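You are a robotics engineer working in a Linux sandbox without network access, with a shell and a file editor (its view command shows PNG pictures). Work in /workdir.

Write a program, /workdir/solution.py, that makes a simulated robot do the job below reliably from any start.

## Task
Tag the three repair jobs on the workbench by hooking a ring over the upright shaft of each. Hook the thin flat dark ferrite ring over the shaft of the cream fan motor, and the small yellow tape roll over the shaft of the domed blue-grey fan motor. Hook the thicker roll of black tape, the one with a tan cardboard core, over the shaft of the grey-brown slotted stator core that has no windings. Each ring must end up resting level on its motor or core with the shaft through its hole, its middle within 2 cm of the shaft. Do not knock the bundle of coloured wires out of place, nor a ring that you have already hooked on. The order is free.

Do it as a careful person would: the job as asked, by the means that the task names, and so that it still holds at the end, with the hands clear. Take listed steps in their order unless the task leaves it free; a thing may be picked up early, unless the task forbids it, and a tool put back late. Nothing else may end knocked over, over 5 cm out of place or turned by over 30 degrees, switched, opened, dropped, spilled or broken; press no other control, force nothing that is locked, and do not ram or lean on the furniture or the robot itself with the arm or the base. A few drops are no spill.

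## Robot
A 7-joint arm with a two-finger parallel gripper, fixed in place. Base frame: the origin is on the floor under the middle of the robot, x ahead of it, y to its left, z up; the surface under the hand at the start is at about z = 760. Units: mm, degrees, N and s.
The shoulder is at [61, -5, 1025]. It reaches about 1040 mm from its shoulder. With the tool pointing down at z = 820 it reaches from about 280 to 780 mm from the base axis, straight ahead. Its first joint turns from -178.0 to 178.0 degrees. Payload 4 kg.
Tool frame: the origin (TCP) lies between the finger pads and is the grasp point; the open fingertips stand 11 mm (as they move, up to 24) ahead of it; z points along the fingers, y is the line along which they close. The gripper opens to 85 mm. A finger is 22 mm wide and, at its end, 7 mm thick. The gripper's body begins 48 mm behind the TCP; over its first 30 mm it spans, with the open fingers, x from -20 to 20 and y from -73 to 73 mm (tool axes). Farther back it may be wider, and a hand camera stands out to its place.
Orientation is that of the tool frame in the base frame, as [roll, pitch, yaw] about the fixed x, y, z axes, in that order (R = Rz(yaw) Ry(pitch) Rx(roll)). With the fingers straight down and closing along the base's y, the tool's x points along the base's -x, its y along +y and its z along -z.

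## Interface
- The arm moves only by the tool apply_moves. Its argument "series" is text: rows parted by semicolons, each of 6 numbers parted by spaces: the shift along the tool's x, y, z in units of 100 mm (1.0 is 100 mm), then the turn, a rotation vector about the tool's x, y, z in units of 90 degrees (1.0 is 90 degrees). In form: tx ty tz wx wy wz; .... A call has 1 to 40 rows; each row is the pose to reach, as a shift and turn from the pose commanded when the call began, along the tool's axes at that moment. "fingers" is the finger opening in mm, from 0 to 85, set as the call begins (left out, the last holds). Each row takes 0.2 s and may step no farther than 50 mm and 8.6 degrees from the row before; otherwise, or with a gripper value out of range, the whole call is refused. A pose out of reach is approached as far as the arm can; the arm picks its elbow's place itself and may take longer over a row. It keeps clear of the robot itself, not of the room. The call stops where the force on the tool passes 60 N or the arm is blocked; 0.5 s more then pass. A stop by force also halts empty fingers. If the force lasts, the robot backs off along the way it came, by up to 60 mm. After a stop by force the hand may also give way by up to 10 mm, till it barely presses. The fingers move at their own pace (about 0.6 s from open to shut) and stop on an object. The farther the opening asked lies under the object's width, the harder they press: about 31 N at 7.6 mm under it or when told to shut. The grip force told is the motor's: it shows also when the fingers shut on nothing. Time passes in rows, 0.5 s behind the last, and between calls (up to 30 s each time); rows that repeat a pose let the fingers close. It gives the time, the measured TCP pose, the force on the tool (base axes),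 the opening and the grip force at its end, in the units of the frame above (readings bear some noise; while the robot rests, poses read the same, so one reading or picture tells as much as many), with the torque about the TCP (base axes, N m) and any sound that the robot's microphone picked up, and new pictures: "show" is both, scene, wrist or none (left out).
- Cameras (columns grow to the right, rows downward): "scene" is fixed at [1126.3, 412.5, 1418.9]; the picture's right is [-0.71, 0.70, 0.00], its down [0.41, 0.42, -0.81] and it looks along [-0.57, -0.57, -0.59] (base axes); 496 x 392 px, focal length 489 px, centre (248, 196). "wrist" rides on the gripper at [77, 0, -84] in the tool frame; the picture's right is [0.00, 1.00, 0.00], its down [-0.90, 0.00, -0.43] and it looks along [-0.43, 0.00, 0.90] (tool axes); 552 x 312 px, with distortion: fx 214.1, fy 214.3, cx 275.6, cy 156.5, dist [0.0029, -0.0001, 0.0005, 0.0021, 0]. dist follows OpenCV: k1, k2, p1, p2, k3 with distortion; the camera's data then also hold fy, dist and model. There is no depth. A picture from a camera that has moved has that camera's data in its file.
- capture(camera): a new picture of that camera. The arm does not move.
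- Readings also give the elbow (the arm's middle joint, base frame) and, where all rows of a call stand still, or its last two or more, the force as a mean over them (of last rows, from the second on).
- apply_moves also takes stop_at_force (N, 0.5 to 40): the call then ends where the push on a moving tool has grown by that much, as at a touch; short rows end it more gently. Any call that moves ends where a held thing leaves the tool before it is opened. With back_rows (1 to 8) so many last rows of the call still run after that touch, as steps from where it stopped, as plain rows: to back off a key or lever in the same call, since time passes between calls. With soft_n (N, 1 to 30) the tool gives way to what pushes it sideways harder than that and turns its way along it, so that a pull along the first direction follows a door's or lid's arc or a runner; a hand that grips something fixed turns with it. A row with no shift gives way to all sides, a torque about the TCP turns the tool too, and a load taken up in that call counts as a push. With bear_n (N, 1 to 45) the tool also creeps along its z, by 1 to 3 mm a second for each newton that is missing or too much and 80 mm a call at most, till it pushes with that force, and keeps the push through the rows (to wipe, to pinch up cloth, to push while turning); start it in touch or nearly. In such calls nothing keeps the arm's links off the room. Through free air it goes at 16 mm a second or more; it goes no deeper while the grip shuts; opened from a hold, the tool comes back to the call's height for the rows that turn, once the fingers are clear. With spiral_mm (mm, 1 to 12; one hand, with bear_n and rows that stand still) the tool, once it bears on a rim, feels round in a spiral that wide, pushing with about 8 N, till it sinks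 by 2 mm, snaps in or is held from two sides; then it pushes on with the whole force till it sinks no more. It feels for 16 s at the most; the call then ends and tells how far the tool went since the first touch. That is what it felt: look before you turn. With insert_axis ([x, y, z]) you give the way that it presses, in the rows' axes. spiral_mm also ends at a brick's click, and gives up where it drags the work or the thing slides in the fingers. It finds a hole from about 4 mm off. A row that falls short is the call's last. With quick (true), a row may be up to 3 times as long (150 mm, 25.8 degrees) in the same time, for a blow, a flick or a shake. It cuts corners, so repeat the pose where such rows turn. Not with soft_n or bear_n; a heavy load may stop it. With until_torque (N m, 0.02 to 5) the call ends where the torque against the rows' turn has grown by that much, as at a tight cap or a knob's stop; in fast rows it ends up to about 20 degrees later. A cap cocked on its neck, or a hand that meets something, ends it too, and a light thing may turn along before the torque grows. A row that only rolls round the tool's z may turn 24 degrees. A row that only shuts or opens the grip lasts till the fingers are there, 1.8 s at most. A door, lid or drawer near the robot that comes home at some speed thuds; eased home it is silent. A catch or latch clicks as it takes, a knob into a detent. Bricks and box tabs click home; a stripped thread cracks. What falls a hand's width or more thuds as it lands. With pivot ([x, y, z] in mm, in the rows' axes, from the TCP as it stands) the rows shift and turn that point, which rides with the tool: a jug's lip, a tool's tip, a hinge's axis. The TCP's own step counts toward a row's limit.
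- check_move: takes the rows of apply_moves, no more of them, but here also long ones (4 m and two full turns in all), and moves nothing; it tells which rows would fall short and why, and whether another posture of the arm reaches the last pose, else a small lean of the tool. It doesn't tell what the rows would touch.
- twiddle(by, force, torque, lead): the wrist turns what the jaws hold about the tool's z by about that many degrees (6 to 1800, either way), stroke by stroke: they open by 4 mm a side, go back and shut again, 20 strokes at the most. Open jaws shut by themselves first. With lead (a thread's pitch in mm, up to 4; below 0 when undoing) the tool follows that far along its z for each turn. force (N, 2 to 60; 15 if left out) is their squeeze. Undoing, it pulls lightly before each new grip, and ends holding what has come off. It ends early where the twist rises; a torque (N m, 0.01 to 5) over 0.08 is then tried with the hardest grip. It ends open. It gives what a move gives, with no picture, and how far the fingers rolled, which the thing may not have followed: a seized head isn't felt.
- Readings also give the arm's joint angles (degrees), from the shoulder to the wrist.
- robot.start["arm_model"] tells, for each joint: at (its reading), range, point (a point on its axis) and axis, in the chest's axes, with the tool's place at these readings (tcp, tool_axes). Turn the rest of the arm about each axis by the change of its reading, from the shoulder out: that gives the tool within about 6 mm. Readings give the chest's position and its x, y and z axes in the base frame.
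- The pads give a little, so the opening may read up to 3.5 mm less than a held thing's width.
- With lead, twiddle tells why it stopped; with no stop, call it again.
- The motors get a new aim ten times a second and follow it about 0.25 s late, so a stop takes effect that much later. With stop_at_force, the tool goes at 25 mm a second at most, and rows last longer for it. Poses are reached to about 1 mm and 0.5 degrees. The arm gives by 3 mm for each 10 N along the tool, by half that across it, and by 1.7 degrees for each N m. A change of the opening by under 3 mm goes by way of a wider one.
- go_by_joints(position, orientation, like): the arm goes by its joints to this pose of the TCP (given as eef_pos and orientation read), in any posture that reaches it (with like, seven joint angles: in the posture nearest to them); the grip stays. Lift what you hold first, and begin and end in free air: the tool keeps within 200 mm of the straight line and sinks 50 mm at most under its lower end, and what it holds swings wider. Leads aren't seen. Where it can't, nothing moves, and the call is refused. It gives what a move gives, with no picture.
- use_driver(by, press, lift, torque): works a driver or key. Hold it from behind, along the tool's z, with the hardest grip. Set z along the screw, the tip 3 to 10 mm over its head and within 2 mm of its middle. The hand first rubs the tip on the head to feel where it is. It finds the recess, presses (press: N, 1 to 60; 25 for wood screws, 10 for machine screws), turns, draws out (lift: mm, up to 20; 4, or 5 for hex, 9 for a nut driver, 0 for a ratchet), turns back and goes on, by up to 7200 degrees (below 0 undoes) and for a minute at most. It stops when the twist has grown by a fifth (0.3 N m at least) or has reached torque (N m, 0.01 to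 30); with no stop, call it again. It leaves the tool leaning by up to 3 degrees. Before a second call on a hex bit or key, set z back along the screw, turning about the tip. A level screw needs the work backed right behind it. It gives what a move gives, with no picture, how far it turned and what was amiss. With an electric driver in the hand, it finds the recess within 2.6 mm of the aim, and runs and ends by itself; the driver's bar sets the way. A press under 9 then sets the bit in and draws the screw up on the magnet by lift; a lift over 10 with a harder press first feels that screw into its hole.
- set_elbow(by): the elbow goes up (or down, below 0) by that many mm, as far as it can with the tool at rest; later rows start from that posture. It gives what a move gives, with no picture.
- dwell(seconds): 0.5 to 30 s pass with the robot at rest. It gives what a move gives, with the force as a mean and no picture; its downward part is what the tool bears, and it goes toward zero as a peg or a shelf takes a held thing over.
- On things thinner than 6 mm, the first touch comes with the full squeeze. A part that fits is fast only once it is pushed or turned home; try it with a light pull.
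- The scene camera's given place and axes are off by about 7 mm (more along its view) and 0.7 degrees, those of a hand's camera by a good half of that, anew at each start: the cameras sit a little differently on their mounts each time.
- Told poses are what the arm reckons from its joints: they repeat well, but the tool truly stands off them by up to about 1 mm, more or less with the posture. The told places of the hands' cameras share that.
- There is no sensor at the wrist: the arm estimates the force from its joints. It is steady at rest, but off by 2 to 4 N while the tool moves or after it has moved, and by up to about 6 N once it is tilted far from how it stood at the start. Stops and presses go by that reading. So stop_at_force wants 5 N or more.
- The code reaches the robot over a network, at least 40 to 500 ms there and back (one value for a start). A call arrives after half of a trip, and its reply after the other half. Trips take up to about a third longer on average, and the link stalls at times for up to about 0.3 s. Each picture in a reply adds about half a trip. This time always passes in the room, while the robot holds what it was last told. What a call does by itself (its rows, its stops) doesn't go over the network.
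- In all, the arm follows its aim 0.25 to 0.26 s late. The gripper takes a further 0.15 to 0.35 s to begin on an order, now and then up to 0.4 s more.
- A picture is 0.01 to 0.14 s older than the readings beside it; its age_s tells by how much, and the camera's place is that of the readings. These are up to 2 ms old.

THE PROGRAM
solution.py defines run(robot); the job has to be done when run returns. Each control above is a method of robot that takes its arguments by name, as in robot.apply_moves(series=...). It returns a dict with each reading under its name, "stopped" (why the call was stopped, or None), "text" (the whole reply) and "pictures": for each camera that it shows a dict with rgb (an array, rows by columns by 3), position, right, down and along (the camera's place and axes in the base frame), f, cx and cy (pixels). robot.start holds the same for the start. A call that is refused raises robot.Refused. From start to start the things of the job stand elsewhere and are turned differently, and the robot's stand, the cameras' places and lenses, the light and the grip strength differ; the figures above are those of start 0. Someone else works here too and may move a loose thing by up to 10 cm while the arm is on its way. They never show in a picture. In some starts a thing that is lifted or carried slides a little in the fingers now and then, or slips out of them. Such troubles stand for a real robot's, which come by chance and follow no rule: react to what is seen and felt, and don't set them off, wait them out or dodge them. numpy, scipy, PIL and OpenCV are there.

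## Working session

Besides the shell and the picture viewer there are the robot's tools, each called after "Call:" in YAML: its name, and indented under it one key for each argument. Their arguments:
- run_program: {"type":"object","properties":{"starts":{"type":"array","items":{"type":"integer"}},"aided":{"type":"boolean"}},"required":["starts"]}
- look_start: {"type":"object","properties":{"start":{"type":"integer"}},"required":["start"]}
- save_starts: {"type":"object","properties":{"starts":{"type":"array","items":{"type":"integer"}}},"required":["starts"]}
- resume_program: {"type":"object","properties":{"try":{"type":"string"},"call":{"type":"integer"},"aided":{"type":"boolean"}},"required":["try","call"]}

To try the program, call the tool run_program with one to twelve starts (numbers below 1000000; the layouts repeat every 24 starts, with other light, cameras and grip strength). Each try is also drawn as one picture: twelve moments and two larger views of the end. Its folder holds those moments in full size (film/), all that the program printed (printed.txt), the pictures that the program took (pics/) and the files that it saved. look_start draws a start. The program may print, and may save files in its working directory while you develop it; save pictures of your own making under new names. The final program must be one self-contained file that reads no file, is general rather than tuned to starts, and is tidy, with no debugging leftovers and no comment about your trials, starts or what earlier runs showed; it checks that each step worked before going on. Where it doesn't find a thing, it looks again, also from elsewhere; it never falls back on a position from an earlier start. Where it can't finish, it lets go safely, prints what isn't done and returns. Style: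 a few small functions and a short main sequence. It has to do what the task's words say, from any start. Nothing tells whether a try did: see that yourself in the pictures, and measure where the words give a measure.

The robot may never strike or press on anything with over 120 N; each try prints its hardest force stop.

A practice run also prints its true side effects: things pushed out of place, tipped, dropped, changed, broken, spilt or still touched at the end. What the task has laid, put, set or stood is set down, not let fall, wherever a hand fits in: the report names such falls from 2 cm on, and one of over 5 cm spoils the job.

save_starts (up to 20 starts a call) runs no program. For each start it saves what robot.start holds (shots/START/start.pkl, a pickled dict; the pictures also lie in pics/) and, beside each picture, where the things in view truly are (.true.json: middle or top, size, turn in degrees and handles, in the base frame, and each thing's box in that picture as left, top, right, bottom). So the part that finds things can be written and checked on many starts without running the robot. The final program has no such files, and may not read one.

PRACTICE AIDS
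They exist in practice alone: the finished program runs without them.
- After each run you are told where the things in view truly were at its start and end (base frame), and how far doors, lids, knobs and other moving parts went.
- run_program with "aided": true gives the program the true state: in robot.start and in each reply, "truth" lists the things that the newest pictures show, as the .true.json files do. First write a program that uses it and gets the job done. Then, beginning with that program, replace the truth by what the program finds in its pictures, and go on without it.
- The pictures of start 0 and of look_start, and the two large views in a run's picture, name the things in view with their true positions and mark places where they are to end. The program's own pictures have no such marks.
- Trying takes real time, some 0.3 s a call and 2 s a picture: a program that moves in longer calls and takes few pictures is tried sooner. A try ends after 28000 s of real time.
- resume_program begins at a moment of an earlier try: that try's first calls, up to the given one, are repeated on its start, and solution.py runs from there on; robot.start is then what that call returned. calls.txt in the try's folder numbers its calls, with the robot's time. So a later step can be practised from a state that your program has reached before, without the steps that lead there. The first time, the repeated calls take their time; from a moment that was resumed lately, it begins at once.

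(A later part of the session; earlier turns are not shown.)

```bash
cd /workdir; ls; ls dev; cat dev/vis.py
```

```text
dev
dump.py
pics
runs
shots
solution.py
start0
v
base.py
c004.npy
cal.py
clr.py
data.py
gv.py
hm.py
mont.py
pr.sh
rz.py
t1.py
t2.py
vis.py
import itertools
from dataclasses import dataclass

import cv2
import numpy as np
from scipy import ndimage, signal
from scipy.optimize import least_squares, minimize
from scipy.spatial.transform import Rotation

BENCH = 760.0
UP = np.array([0.0, 0.0, 1.0])
CAMERA = np.array([77.0, 0.0, -84.0])
CAMERA_AXES = Rotation.from_euler("YZ", [-25.5, 90], degrees=True).as_matrix()


def tip_length(opening):
    """How far the fingertips stand ahead of the TCP: they advance as they shut."""
    return np.sqrt(57.15 ** 2 - (opening / 2 - 5) ** 2) - 32.1


def finger_sections(opening):
    """Cross sections (z, half width in x, inner y, outer y) of one finger, from its tip back."""
    tip, y = tip_length(opening), opening / 2
    return np.array([(tip, 11, y, y + 7), (tip - 5, 11, y, y + 7), (tip - 7, 11, y, y + 14),
                     (tip - 34, 11, y, y + 25), (tip - 38, 19, y, y + 27),
                     (tip - 47, 19, y - 6, y + 31), (-85, 19, 5, 68)])


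class View:
    """One picture, and the geometry that ties its pixels to the base frame."""

    def __init__(self, picture, opening=None, mount=np.zeros(6)):
        self.picture, self.opening = picture, opening
        self.told = np.column_stack([picture["right"], picture["down"], picture["along"]])
        self.focal = np.array([picture["f"], picture.get("fy", picture["f"])])
        self.centre = np.array([picture["cx"], picture["cy"]]) - 0.5
        self.dist = np.array(picture.get("dist", np.zeros(5)), float)
        self.correct(mount)
        self.tone = cv2.GaussianBlur(np.log(picture["rgb"].astype(np.float32) + 20), (0, 0), 0.7)
        if opening is not None:
            self.tone[self.fingers()] = np.nan
        self.tone -= np.nanmean(self.tone)

    def correct(self, mount):
        """Applies the camera's shift (mm) and turn (degrees) on its mount."""
        self.origin = self.picture["position"] + self.told @ mount[:3]
        self.axes = self.told @ Rotation.from_rotvec(mount[3:], degrees=True).as_matrix()

    def bend(self, x, y):
        k1, k2, p1, p2, _ = self.dist
        r2 = x * x + y * y
        radial = k1 * r2 + k2 * r2 * r2
        return (x * radial + 2 * p1 * x * y + p2 * (r2 + 2 * x * x),
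                y * radial + 2 * p2 * x * y + p1 * (r2 + 2 * y * y))

    def pixels(self, points):
        local = (points - self.origin) @ self.axes
        flat = local[..., :2] / np.maximum(local[..., 2:], 1)
        return (flat + np.stack(self.bend(flat[..., 0], flat[..., 1]), -1)) * self.focal + self.centre

    def rays(self, pixels):
        flat = (pixels - self.centre) / self.focal
        flat = flat - np.stack(self.bend(flat[..., 0], flat[..., 1]), -1)
        return flat @ self.axes[:, :2].T + self.axes[:, 2]

    def read(self, pixels, image=None):
        """The image at a grid of pixels; NaN where they are out of sight."""
        return cv2.remap(self.tone if image is None else image, pixels.astype(np.float32), None,
                         cv2.INTER_LINEAR, borderValue=(np.nan,) * 4)

    def fingers(self):
        """The pixels that the hand hides."""
        mask = np.zeros(self.tone.shape[:2], np.uint8)
        sections = finger_sections(self.opening)
        for side, pair in itertools.product((-1, 1), zip(sections, sections[1:])):
            corners = np.array([(x, side * y, z) for z, half, *ys in pair for x in (-half, half) for y in ys])
            outline = self.pixels(self.picture["position"] + (corners - CAMERA) @ CAMERA_AXES @ self.told.T)
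            cv2.fillConvexPoly(mask, cv2.convexHull(outline.round().astype(np.int32)), 1)
        return cv2.dilate(mask, np.ones((5, 5))) > 0


def calibrate(views):
    """The hand camera's error on its mount, from features that several views share."""
    sift, features, pairs = cv2.SIFT_create(contrastThreshold=0.02, enable_precise_upscale=True), [], []
    for view in views:
        grey = cv2.cvtColor(view.picture["rgb"], cv2.COLOR_RGB2GRAY)
        keys, codes = sift.detectAndCompute(grey, np.isfinite(view.tone[..., 0]).astype(np.uint8))
        features.append((view, np.array([key.pt for key in keys]), codes))
    for (a, at_a, codes_a), (b, at_b, codes_b) in itertools.combinations(features, 2):
        links = np.array([(best.queryIdx, best.trainIdx) for best, other in
                          cv2.BFMatcher().knnMatch(codes_a, codes_b, k=2) if best.distance < 0.7 * other.distance])
        if len(links) > 8 and np.linalg.norm(a.origin - b.origin) > 25:
            pairs.append((a, b, at_a[links[:, 0]], at_b[links[:, 1]]))

    def misses(mount):
        for view in views:
            view.correct(mount)
        out = [mount[:3] / 8, mount[3:] / 0.8]
        for a, b, at_a, at_b in pairs:
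            normal, ray = np.cross(b.origin - a.origin, a.rays(at_a)), b.rays(at_b)
            out.append(b.focal[0] * (normal * ray).sum(1) / np.linalg.norm(normal @ b.axes[:, :2], axis=1))
        return np.concatenate(out)

    mount = least_squares(misses, np.zeros(6), loss="cauchy", f_scale=0.5).x
    misses(mount)
    return mount


@dataclass(frozen=True)
class Shape:
    """A round thing. Circles are (radius, rise over the top face, depth of the dark wall under it:
    positive if it faces out, negative if in); bands are (radius, colour) on the top face."""
    name: str
    height: float
    circles: tuple
    bands: tuple
    slots: int = 0

    @property
    def radius(self):
        return self.circles[0][0]


DARK, TAN, OCHRE = (-0.3, 0.01, 0.02), (0.1, 0.10, 0.17), (0.1, 0.16, 0.32)
IVORY, SLATE, BROWN = (0.45, 0.10, 0.23), (0.1, -0.07, 0.02), (-0.1, 0.13, 0.13)
FERRITE = Shape("ferrite ring", 8, ((31.5, 0, 8), (13.25, 0, -8)), ((22, DARK),))
YELLOW = Shape("yellow tape roll", 30, ((21.5, 0, 0), (16.25, 0, 0)), ((19, OCHRE),))
BLACK = Shape("black tape roll", 19, ((31, 0, 19), (19.3, 0, 0), (16.3, 0, 0)), ((25, DARK), (17.8, TAN)))
CREAM = Shape("cream fan motor", 53, ((78, 0, 0), (47, 22, 0)), ((70, IVORY), (45, IVORY)))
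GREY = Shape("grey fan motor", 53, ((83, 0, 0), (66, 3, 0), (51, 19, 0)), ((74, SLATE), (45, SLATE)))
STATOR = Shape("stator core", 85, ((50, 0, 0), (33.5, 0, 0)), ((25, BROWN), (47, BROWN)), slots=14)


def plane_axes(slope):
    return Rotation.from_rotvec([*slope, 0], degrees=True).as_matrix().T


def likeness(views, shape, centre, slope, span, cell=2.0):
    """How well the shape fits at each node of a square grid around the centre, and the nodes."""
    axes = plane_axes(slope)
    rim = int(shape.radius / cell) + 4
    steps = np.arange(-int(span / cell) - rim, int(span / cell) + rim + 1) * cell
    plane = centre + steps[None, :, None] * axes[0] + steps[:, None, None] * axes[1]
    x, y = np.meshgrid(*[np.arange(-rim, rim + 1) * cell] * 2)

    def around(image, radius, waves=0):
        band = np.exp(-0.5 * ((np.hypot(x, y) - radius) / (0.7 * cell)) ** 2)
        kernel = band / band.sum() * np.exp(1j * waves * np.arctan2(y, x))
        return signal.correlate(image, kernel, "valid", "fft")

    def mean(images):
        return np.nansum(images, 0) / np.maximum(np.isfinite(images).sum(0), len(images) / 2)

    def grain(image):
        dy, dx = np.gradient(image, axis=(0, 1))
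        return ((dx + 1j * dy) ** 2).sum(-1) * (1 / ((dx * dx + dy * dy).sum(-1) + 0.008))

    def match(image, colour):
        red, green, blue = np.moveaxis(image, -1, 0)
        return np.exp(-0.5 * (((green - colour[0]) / 0.5) ** 2 + ((red - green - colour[1]) / 0.09) ** 2
                              + ((green - blue - colour[2]) / 0.11) ** 2))

    flats = {rise: [view.read(view.pixels(plane + rise * axes[2])) for view in views]
             for rise in {circle[1] for circle in shape.circles}}
    grains = {rise: mean([grain(flat) for flat in flats[rise]]) for rise in flats}
    edges = [around(grains[rise], radius, 2).real for radius, rise, _ in shape.circles]
    if shape.slots:
        edges = [4 * abs(around(mean([flat[..., 1] for flat in flats[0]]), 0.78 * shape.radius, shape.slots))]
    colours = [around(mean([match(flat, colour) for flat in flats[0]]), radius).real for radius, colour in shape.bands]
    return np.sqrt(np.prod(np.maximum(edges, 0), 0) ** (2 / len(edges))) * np.mean(colours, 0), plane[rim:-rim, rim:-rim]


def search(views, shape, near, span, tops, slopes=((0, 0),), cell=2.0):
    best = (-1, None)
    for top, slope in itertools.product(tops, slopes):
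        score, nodes = likeness(views, shape, np.array([*near[:2], top]), slope, span, cell)
        node = np.unravel_index(score.argmax(), score.shape)
        if score[node] > best[0]:
            s2 = score.copy(); s2[np.linalg.norm(nodes - nodes[node], axis=-1) < 25] = 0
            best = (score[node], np.r_[nodes[node], slope], s2.max())
    return best


def outline(view, shape, pose):
    """Pixels along the shape's edges as this view would see them, and the edges' normals."""
    axes, turn = plane_axes(pose[3:]), np.linspace(0, 2 * np.pi, 48, endpoint=False)[:, None]
    outward, along = np.cos(turn) * axes[0] + np.sin(turn) * axes[1], np.cos(turn) * axes[1] - np.sin(turn) * axes[0]
    points = []
    for radius, rise, wall in shape.circles:
        rim = pose[:3] + radius * outward + rise * axes[2]
        wall_shows = wall * ((view.origin - rim) * outward).sum(1, keepdims=True) > 0
        points.append(rim - abs(wall) * wall_shows * axes[2])
    pixels = view.pixels(np.array(points))
    normals = (view.pixels(points + along) - pixels)[..., ::-1] * [1, -1]
    return pixels.reshape(-1, 2), (normals / np.linalg.norm(normals, axis=-1, keepdims=True)).reshape(-1, 2)


def refine(views, shape, pose, stiffness):
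    """Fits the pose (x, y, z, two slopes) to the pictures' edges; also gives the share that agree."""
    start, steps = pose, np.arange(-6, 6.01, 0.2)
    for window in (2.5, 1.5, 1.0):
        edges = []
        for view in views:
            pixels, normals = outline(view, shape, pose)
            profile = view.read(pixels[:, None] + steps[:, None] * normals[:, None])
            strength = np.linalg.norm(ndimage.gaussian_filter1d(profile, 2, axis=1, order=1), axis=2) * 5
            seen = np.isfinite(strength[:, len(steps) // 2])
            strength = np.nan_to_num(strength)
            peaks = strength * (strength == ndimage.maximum_filter1d(strength, 5, axis=1))
            best = (peaks * np.exp(-0.5 * (steps / window) ** 2)).argmax(1)
            weight = np.minimum(peaks[np.arange(len(best)), best] / 0.12, 1)
            edges.append((view, (pixels + steps[best, None] * normals), normals, weight, seen))

        def misses(trial):
            return np.concatenate([((outline(view, shape, trial)[0] - at) * normals).sum(1)[seen]
                                   for view, at, normals, _, seen in edges])

        weights = np.concatenate([weight[seen] for *_, weight, seen in edges])
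        pose = least_squares(lambda trial: np.r_[weights * np.arcsinh(misses(trial) / 0.4), stiffness * (trial - start)],
                             pose, loss="soft_l1", xtol=1e-5, ftol=1e-3).x
    return np.mean((abs(misses(pose)) < 1) * weights), pose
```

```bash
cd /workdir; cat dev/base.py; cat dev/hm.py; cat dev/clr.py; cat dev/data.py; cat dev/t2.py; cat dev/pr.sh
```

```text
import numpy as np, pickle, cv2
from scipy.spatial.transform import Rotation as Rot

def lean(az, tilt):
    return Rot.from_euler('xyz', [180, -tilt, az], degrees=True)

class Arm:
    def __init__(s, robot):
        s.r = robot; s.last = robot.start; s.log = []
    @property
    def p(s): return np.array(s.last['eef_pos'], float)
    @property
    def R(s): return Rot.from_euler('xyz', s.last['orientation'], degrees=True)
    def keep(s, rep, tag=''):
        s.last = rep
        if rep.get('pictures'):
            s.log.append(dict(rep, tag=tag))
            pickle.dump(s.log, open('log.pkl', 'wb'))
        print(tag, np.round(rep['eef_pos'],1), rep['orientation'], 'F', rep['wrist_force'], 'w', rep['gripper_width'], rep['grip_force'], rep['stopped'], 'q', rep['joint angles'])
        return rep
    def move(s, p, R=None, step=40, turn=7, hold=1, tag='', **kw):
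        R = s.R if R is None else R
        d = s.R.inv().apply(np.array(p) - s.p); w = (s.R.inv() * R).as_rotvec(degrees=True)
        n = int(max(1, np.ceil(np.linalg.norm(d) / step), np.ceil(np.linalg.norm(w) / turn)))
        fr = list(np.arange(1, n + 1) / n) + [1] * hold
        rows = '; '.join(' '.join('%.5f' % v for v in np.r_[d * f / 100, w * f / 90]) for f in fr)
        return s.keep(s.r.apply_moves(series=rows, **kw), tag)
    def home(s, az, r=600, z=1080):
        p = [60 + r * np.cos(np.radians(az)), r * np.sin(np.radians(az)), z]
        return s.keep(s.r.go_by_joints(position=p, orientation=[180, -25, az], like=[az, 30, 0, 60, 0, 65, 0]), 'home')
def bearing(p): return np.degrees(np.arctan2(p[1], p[0] - 60))
def truth(rep):
    t = rep['truth']
    if isinstance(t, dict): t = t.get('things', t)
    return {x['name']: x for x in t}
def tip(w): return 11 + np.sqrt(57.15**2 - (w/2 - 5)**2) - 43.1
def U(az): return np.array([np.cos(np.radians(az)), np.sin(np.radians(az)), 0])
def grip_pose(c, zlow, s, w, az, tilt):
    R = lean(az, tilt)
    corner = np.array([c[0], c[1], zlow]) - s * U(az)
    return corner - R.apply([-11, 0, tip(w)]), R
def show(a, *names):
    T = truth(a.last)
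    for n in names:
        if n in T: print('   TRUE', {k: v for k, v in T[n].items() if k != 'box'})
def stereo(a, name, c, z, az, tilt=25, b=35):
    R = lean(az, tilt); cam = R.apply([77, 0, -84])
    for d in ([0,0],[0,b],[0,-b],[-b,0],[-b/2,b/2]):
        o = d[0]*U(az) + d[1]*U(az+90)
        a.move([c[0]-cam[0]+o[0], c[1]-cam[1]+o[1], z], R, show='wrist', tag='st '+name, fingers=85)
import sys; sys.path.insert(0,'dev')
from cal import *
from scipy import ndimage as ni
L=pickle.load(open('runs/005_start0/log.pkl','rb'))
pics=[l['pictures']['wrist'] for l in L]
c=np.load('dev/c004.npy')
def fastproj(p,X):
    o,R=cam(p,c); q=(X-o)@R; x,y=q[...,0]/q[...,2],q[...,1]/q[...,2]
    k1,k2,p1,p2,_=p['dist']; r2=x*x+y*y; g=1+k1*r2+k2*r2*r2
    return (p['f']*(x*g+2*p1*x*y+p2*(r2+2*x*x))+p['cx']-.5).astype('f4'),(p['fy']*(y*g+p1*(r2+2*y*y)+2*p2*x*y)+p['cy']-.5).astype('f4')
def handmask(shape=(312,552)):
    m=np.zeros(shape,'u1')
    poly=np.array([[170,186],[194,186],[199,225],[172,290],[164,312],[0,312],[0,290],[45,260],[110,245]])
    cv2.fillPoly(m,[poly,np.c_[551-poly[:,0],poly[:,1]]],1)
    return cv2.dilate(m,np.ones((9,9)))
def sweep(ref,others,zs=np.arange(754,904,2.5)):
    H,W=ref['rgb'].shape[:2]
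    uv=np.stack(np.meshgrid(np.arange(W),np.arange(H)),-1).reshape(-1,2)
    o,R=cam(ref,c); d=(norm(ref,uv)@R.T).reshape(H,W,3).astype('f4')
    hm=handmask()
    def prep(p):
        g=cv2.GaussianBlur(np.log(p['rgb'].astype('f4')+20),(0,0),.7); g=g-0.8*cv2.GaussianBlur(g,(0,0),4); g[hm>0]=np.nan; return g
    g0=prep(ref); gs=[prep(p) for p in others]
    C=[]
    for z in zs:
        X=o+d*((z-o[2])/d[...,2:])
        cs=[]
        for p,g in zip(others,gs):
            e=np.abs(cv2.remap(g,*fastproj(p,X),cv2.INTER_LINEAR,borderValue=(np.nan,)*3)-g0).sum(2)
            cs.append(cv2.blur(np.minimum(np.nan_to_num(e,nan=.15),.2),(3,3)))
        cs=np.sort(cs,0); C.append(cs[:2].mean(0))
    C=np.array(C).transpose(1,2,0)
    S=np.zeros_like(C)
    for ax in (0,1):
        for sg in (1,-1):
            A=np.moveaxis(C,ax,0)[::sg]; B=np.moveaxis(S,ax,0)[::sg]; prev=A[0]
            for i in range(len(A)):
                m=prev.min(1,keepdims=True)
                prev=A[i]+np.minimum(np.minimum(prev,ni.minimum_filter1d(prev,3,axis=1)+.03),m+.35)-m
                B[i]+=prev
    Z=zs[S.argmin(2)]; Z[hm>0]=750
    return Z,o+d*((Z[...,None]-o[2])/d[...,2:])
if __name__=='__main__':
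    out=[]
    for k in (0,5,10):
        t=time.time(); Z,X=sweep(pics[k],pics[k+1:k+5]); print(time.time()-t)
        out.append(np.hstack([pics[k]['rgb'][:,:,::-1],cv2.applyColorMap(np.clip((Z-750)*1.7,0,255).astype('u1'),cv2.COLORMAP_TURBO)]))
    cv2.imwrite('v/a.png',cv2.resize(np.vstack(out),None,fx=1.4,fy=1.4))
import sys; sys.path.insert(0,'dev')
from hm import *
from base import *
def hand(w):
    t=tip(w); P=[]
    def box(x,y0,y1,z):
        for xx in np.linspace(-x,x,5):
            for yy in np.linspace(y0,y1,3): P.extend([[xx,yy,z],[xx,-yy,z]])
    box(11,w/2,w/2+7,t)
    for b in np.arange(6,46,6.5): box(11 if b<35 else 17,w/2,w/2+14+(b-6)*.42,t-b)
    for z in np.arange(t-50,-90,-8): box(19,0,min(w/2+31+(t-50-z)*.15,70),z)
    for z in np.arange(-80,-220,-10):
        r=39 if z>-140 else 50
        P.extend([[r*np.cos(a),r*np.sin(a),z] for a in np.arange(0,6.28,.3)])
    return np.array(P)
Z,X=sweep(pics[10],pics[11:15])
c0=np.array([805,40.4]); N=300
ij=np.round(X[...,:2]-c0+N/2).astype(int).reshape(-1,2); ok=(ij>=0).all(1)&(ij<N).all(1)
Hm=np.full((N,N),750.); np.maximum.at(Hm,tuple(ij[ok].T),ni.median_filter(Z,3).ravel()[ok]); Hm=ni.grey_closing(Hm,3)
yy,xx=np.meshgrid(np.arange(N)-N/2,np.arange(N)-N/2); Hm[np.hypot(xx,yy)<35]=750
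cv2.imwrite('v/a.png',cv2.resize(cv2.applyColorMap(np.clip((Hm[::-1,::-1]-750)*2.5,0,255).astype('u1'),cv2.COLORMAP_TURBO),None,fx=2.5,fy=2.5))
zs=np.arange(770,910,2.)
D=np.array([ni.distance_transform_edt(Hm<z)-ni.distance_transform_edt(Hm>=z) for z in zs])
def clear(p,R,w):
    Q=R.apply(hand(w))+p; m=99
    for back in (0,10,20,30,45):
        q=Q+R.apply([0,0,-back]); q=q[q[:,2]<905]
        m=min(m,ni.map_coordinates(D,[(q[:,2]-770)/2,q[:,0]-c0[0]+N/2,q[:,1]-c0[1]+N/2],order=1,mode='nearest').min())
    return m
sh={'A(805,40)':(-745,-40),'B(-109)':(-695,109),'C(241)':(-695,-241),'D(291)':(-695,-291),'E(341)':(-695,-341),'F14':(-755,-230)}
print('az   '+' '.join('%14d'%t for t in (5,10,15,20,25,30,35)))
for az in range(-100,101,10):
    row=[]
    for t in (5,10,15,20,25,30,35):
        p,R=grip_pose(c0,764,6,63,az,t); w=p-R.apply([0,0,309.5])
        r=''.join(k[0] if np.linalg.norm(w-[*(c0+v),1025])<728 else '.' for k,v in sh.items())
        row.append('%7.1f %s'%(clear(p,R,71),r))
    print('%4d '%az+' '.join(row))
import pickle,json,glob,numpy as np
def truth(s):
    t={}
    for k in (s%24,s%24+24):
      for f in glob.glob(f'/workdir/shots/{k}/pics/*.true.json'):
        for x in json.load(open(f))['things']: t[x['name']]=x
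    return t
def log(run): return pickle.load(open(f'/workdir/runs/{run}/log.pkl','rb'))
S7=[1,2,3,4,5,13,14,23]
import sys,time; sys.path.insert(0,'dev')
from vis import *; from data import *
np.set_printoptions(suppress=True,precision=2,linewidth=200)
SH={'cream fan motor':CREAM,'grey fan motor':GREY,'bare stator core':STATOR,'ferrite ring':FERRITE,'insulating tape':BLACK,'yellow tape roll':YELLOW}
res={n:[] for n in SH}
for s in S7:
    L=log(f'007_start{s}'); V=[View(l['pictures']['wrist'],l['gripper_width']) for l in L]
    m=calibrate(V[:7]); V=[View(l['pictures']['wrist'],l['gripper_width'],m) for l in L]
    T=truth(s)
    for n,sh in SH.items():
        c=np.array(T[n]['centre']); t=time.time()
        b=search(V[:7],sh,T['grey fan motor']['centre'],380,[763+sh.height+d for d in ((0,9) if sh is YELLOW else (0,))]); t1=time.time()-t
        ring=sh.radius<40
        W={FERRITE:V[7:12],YELLOW:V[12:]}.get(sh,V[:7])
        t=time.time(); r=refine(W,sh,b[1],np.array([.01,.01,.01,.1,.1] if ring else [.01,.01,.01,50,50]))
        res[n].append(f'{s:3d} sc {b[0]:.2f} 2nd {b[2]:.2f} | {r[0]:.2f} {r[1]-np.r_[c[:2],0,0,0]} t {t1:.1f} {time.time()-t:.1f}')
for n in res: print(n); print('\n'.join(res[n]))
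sed -E "s/ q \[.*//; s/'size': \[[^]]*\], //; s/the force on the tool changed.*/FORCE/; s/'name': //; s/'moves.*'now'/now/" $1/printed.txt
```

```bash
cd /workdir; cat solution.py | tail -80; ls runs; ls runs/005_start0; cat shots/0/pics/*scene*.true.json | head -120
```

```text
import numpy as np, pickle, cv2
from scipy.spatial.transform import Rotation as Rot

def lean(az, tilt):
    return Rot.from_euler('xyz', [180, -tilt, az], degrees=True)

class Arm:
    def __init__(s, robot):
        s.r = robot; s.last = robot.start; s.log = []
    @property
    def p(s): return np.array(s.last['eef_pos'], float)
    @property
    def R(s): return Rot.from_euler('xyz', s.last['orientation'], degrees=True)
    def keep(s, rep, tag=''):
        s.last = rep
        if rep.get('pictures'):
            s.log.append(dict(rep, tag=tag))
            pickle.dump(s.log, open('log.pkl', 'wb'))
        print(tag, np.round(rep['eef_pos'],1), rep['orientation'], 'F', rep['wrist_force'], 'w', rep['gripper_width'], rep['grip_force'], rep['stopped'], 'q', rep['joint angles'])
        return rep
    def move(s, p, R=None, step=40, turn=7, hold=1, tag='', **kw):
        R = s.R if R is None else R
        d = s.R.inv().apply(np.array(p) - s.p); w = (s.R.inv() * R).as_rotvec(degrees=True)
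        n = int(max(1, np.ceil(np.linalg.norm(d) / step), np.ceil(np.linalg.norm(w) / turn)))
        fr = list(np.arange(1, n + 1) / n) + [1] * hold
        rows = '; '.join(' '.join('%.5f' % v for v in np.r_[d * f / 100, w * f / 90]) for f in fr)
        return s.keep(s.r.apply_moves(series=rows, **kw), tag)
    def home(s, az, r=600, z=1080):
        p = [60 + r * np.cos(np.radians(az)), r * np.sin(np.radians(az)), z]
        return s.keep(s.r.go_by_joints(position=p, orientation=[180, -25, az], like=[az, 30, 0, 60, 0, 65, 0]), 'home')
def bearing(p): return np.degrees(np.arctan2(p[1], p[0] - 60))
def truth(rep):
    t = rep['truth']
    if isinstance(t, dict): t = t.get('things', t)
    return {x['name']: x for x in t}
def tip(w): return 11 + np.sqrt(57.15**2 - (w/2 - 5)**2) - 43.1
def U(az): return np.array([np.cos(np.radians(az)), np.sin(np.radians(az)), 0])
def grip_pose(c, zlow, s, w, az, tilt):
    R = lean(az, tilt)
    corner = np.array([c[0], c[1], zlow]) - s * U(az)
    return corner - R.apply([-11, 0, tip(w)]), R
def show(a, *names):
    T = truth(a.last)
    for n in names:
        if n in T: print('   TRUE', {k: v for k, v in T[n].items() if k != 'box'})
def stereo(a, name, c, z, az, tilt=25, b=35):
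    R = lean(az, tilt); cam = R.apply([77, 0, -84])
    for d in ([0,0],[0,b],[0,-b],[-b,0],[-b/2,b/2]):
        o = d[0]*U(az) + d[1]*U(az+90)
        a.move([c[0]-cam[0]+o[0], c[1]-cam[1]+o[1], z], R, show='wrist', tag='st '+name, fingers=85)
def reachable(p, R, lim=715):
    w = np.array(p, float) - R.apply([0, 0, 309.5]) - [60, 0, 1025]
    r = np.hypot(*w[:2]); m = np.sqrt(lim**2 - w[2]**2)
    return np.array(p, float) - np.r_[w[:2] / r * max(0, r - m), 0]
def run(robot):
    a = Arm(robot)
    T = truth(robot.start)
    c = (np.array(T['bare stator core']['centre']) + np.array(T['cream fan motor']['centre']) + np.array(T['grey fan motor']['centre'])) / 3
    b = bearing(c)
    a.home(b, r=560, z=1060)
    for ahead, side, daz, tilt, z in ((-40, 0, 0, 25, 1050), (-40, 110, -25, 25, 1020), (-190, 60, 15, 48, 1020), (-190, -60, -15, 48, 1020), (-40, -110, 25, 25, 1020), (0, 0, 0, 5, 1000), (40, 0, 0, 25, 1000)):
        R = lean(b + daz, tilt)
        p = c + ahead * U(b) + side * U(b + 90); p[2] = z
        a.move(reachable(p, R), R, hold=2, show='wrist', tag='survey')
    for n in ('ferrite ring', 'yellow tape roll'):
        c = np.array(T[n]['centre']); b = bearing(c); R = lean(b, 25)
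        for ahead, side in ((-35, 0), (-55, 35), (-55, -35), (-100, 20), (-125, -15)):
            p = c + ahead * U(b) + side * U(b + 90); p[2] = 935
            a.move(reachable(p, R), R, hold=2, show='wrist', tag=n)
003_start14
004_start0
005_start0
006_start14
007_start1
007_start13
007_start14
007_start2
007_start23
007_start3
007_start4
007_start5
calls.txt
film
film.png
log.pkl
pics
printed.txt
solution.py
{"time_s": 0.0, "things": [{"name": "ferrite ring", "centre": [805.0, 40.0, 767.0], "size": [63.0, 63.0, 8.0], "yaw": 90.0, "tilt": 0, "foot_top_z": [763.0, 771.0], "box": [210, 330, 249, 365]}, {"name": "cream fan motor", "centre": [828.0, -247.0, 809.0], "size": [156.0, 156.0, 92.0], "yaw": 90.0, "tilt": 0, "foot_top_z": [763.0, 855.0], "box": [72, 221, 151, 291]}, {"name": "yellow tape roll", "centre": [910.0, -14.0, 788.0], "size": [43.0, 43.0, 30.0], "yaw": 90.0, "tilt": 1, "foot_top_z": [772.0, 803.0], "box": [139, 340, 170, 376]}, {"name": "grey fan motor", "centre": [802.0, -81.0, 809.0], "size": [166.0, 166.0, 92.0], "yaw": 90.0, "tilt": 0, "foot_top_z": [763.0, 855.0], "box": [132, 253, 231, 339]}, {"name": "insulating tape", "centre": [650.0, -87.0, 773.0], "size": [62.0, 62.0, 19.0], "yaw": 18.0, "tilt": 0, "foot_top_z": [763.0, 782.0], "box": [227, 245, 260, 275]}, {"name": "bare stator core", "centre": [640.0, 100.0, 830.0], "size": [100.0, 100.0, 122.0], "yaw": 90.0, "tilt": 0, "foot_top_z": [769.0, 891.0], "box": [296, 257, 358, 308]}, {"name": "lead wire bundle", "centre": [848.0, -162.0, 816.0], "size": [195.0, 59.0, 12.0], "yaw": 18.0, "tilt": 41, "foot_top_z": [760.0, 872.0], "box": [91, 219, 173, 333]}, {"name": "grey motor cover", "centre": [653.0, -245.0, 778.0], "size": [135.0, 128.0, 31.0], "yaw": 90.0, "tilt": 0, "foot_top_z": [763.0, 794.0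], "box": [154, 196, 226, 241]}]}
```

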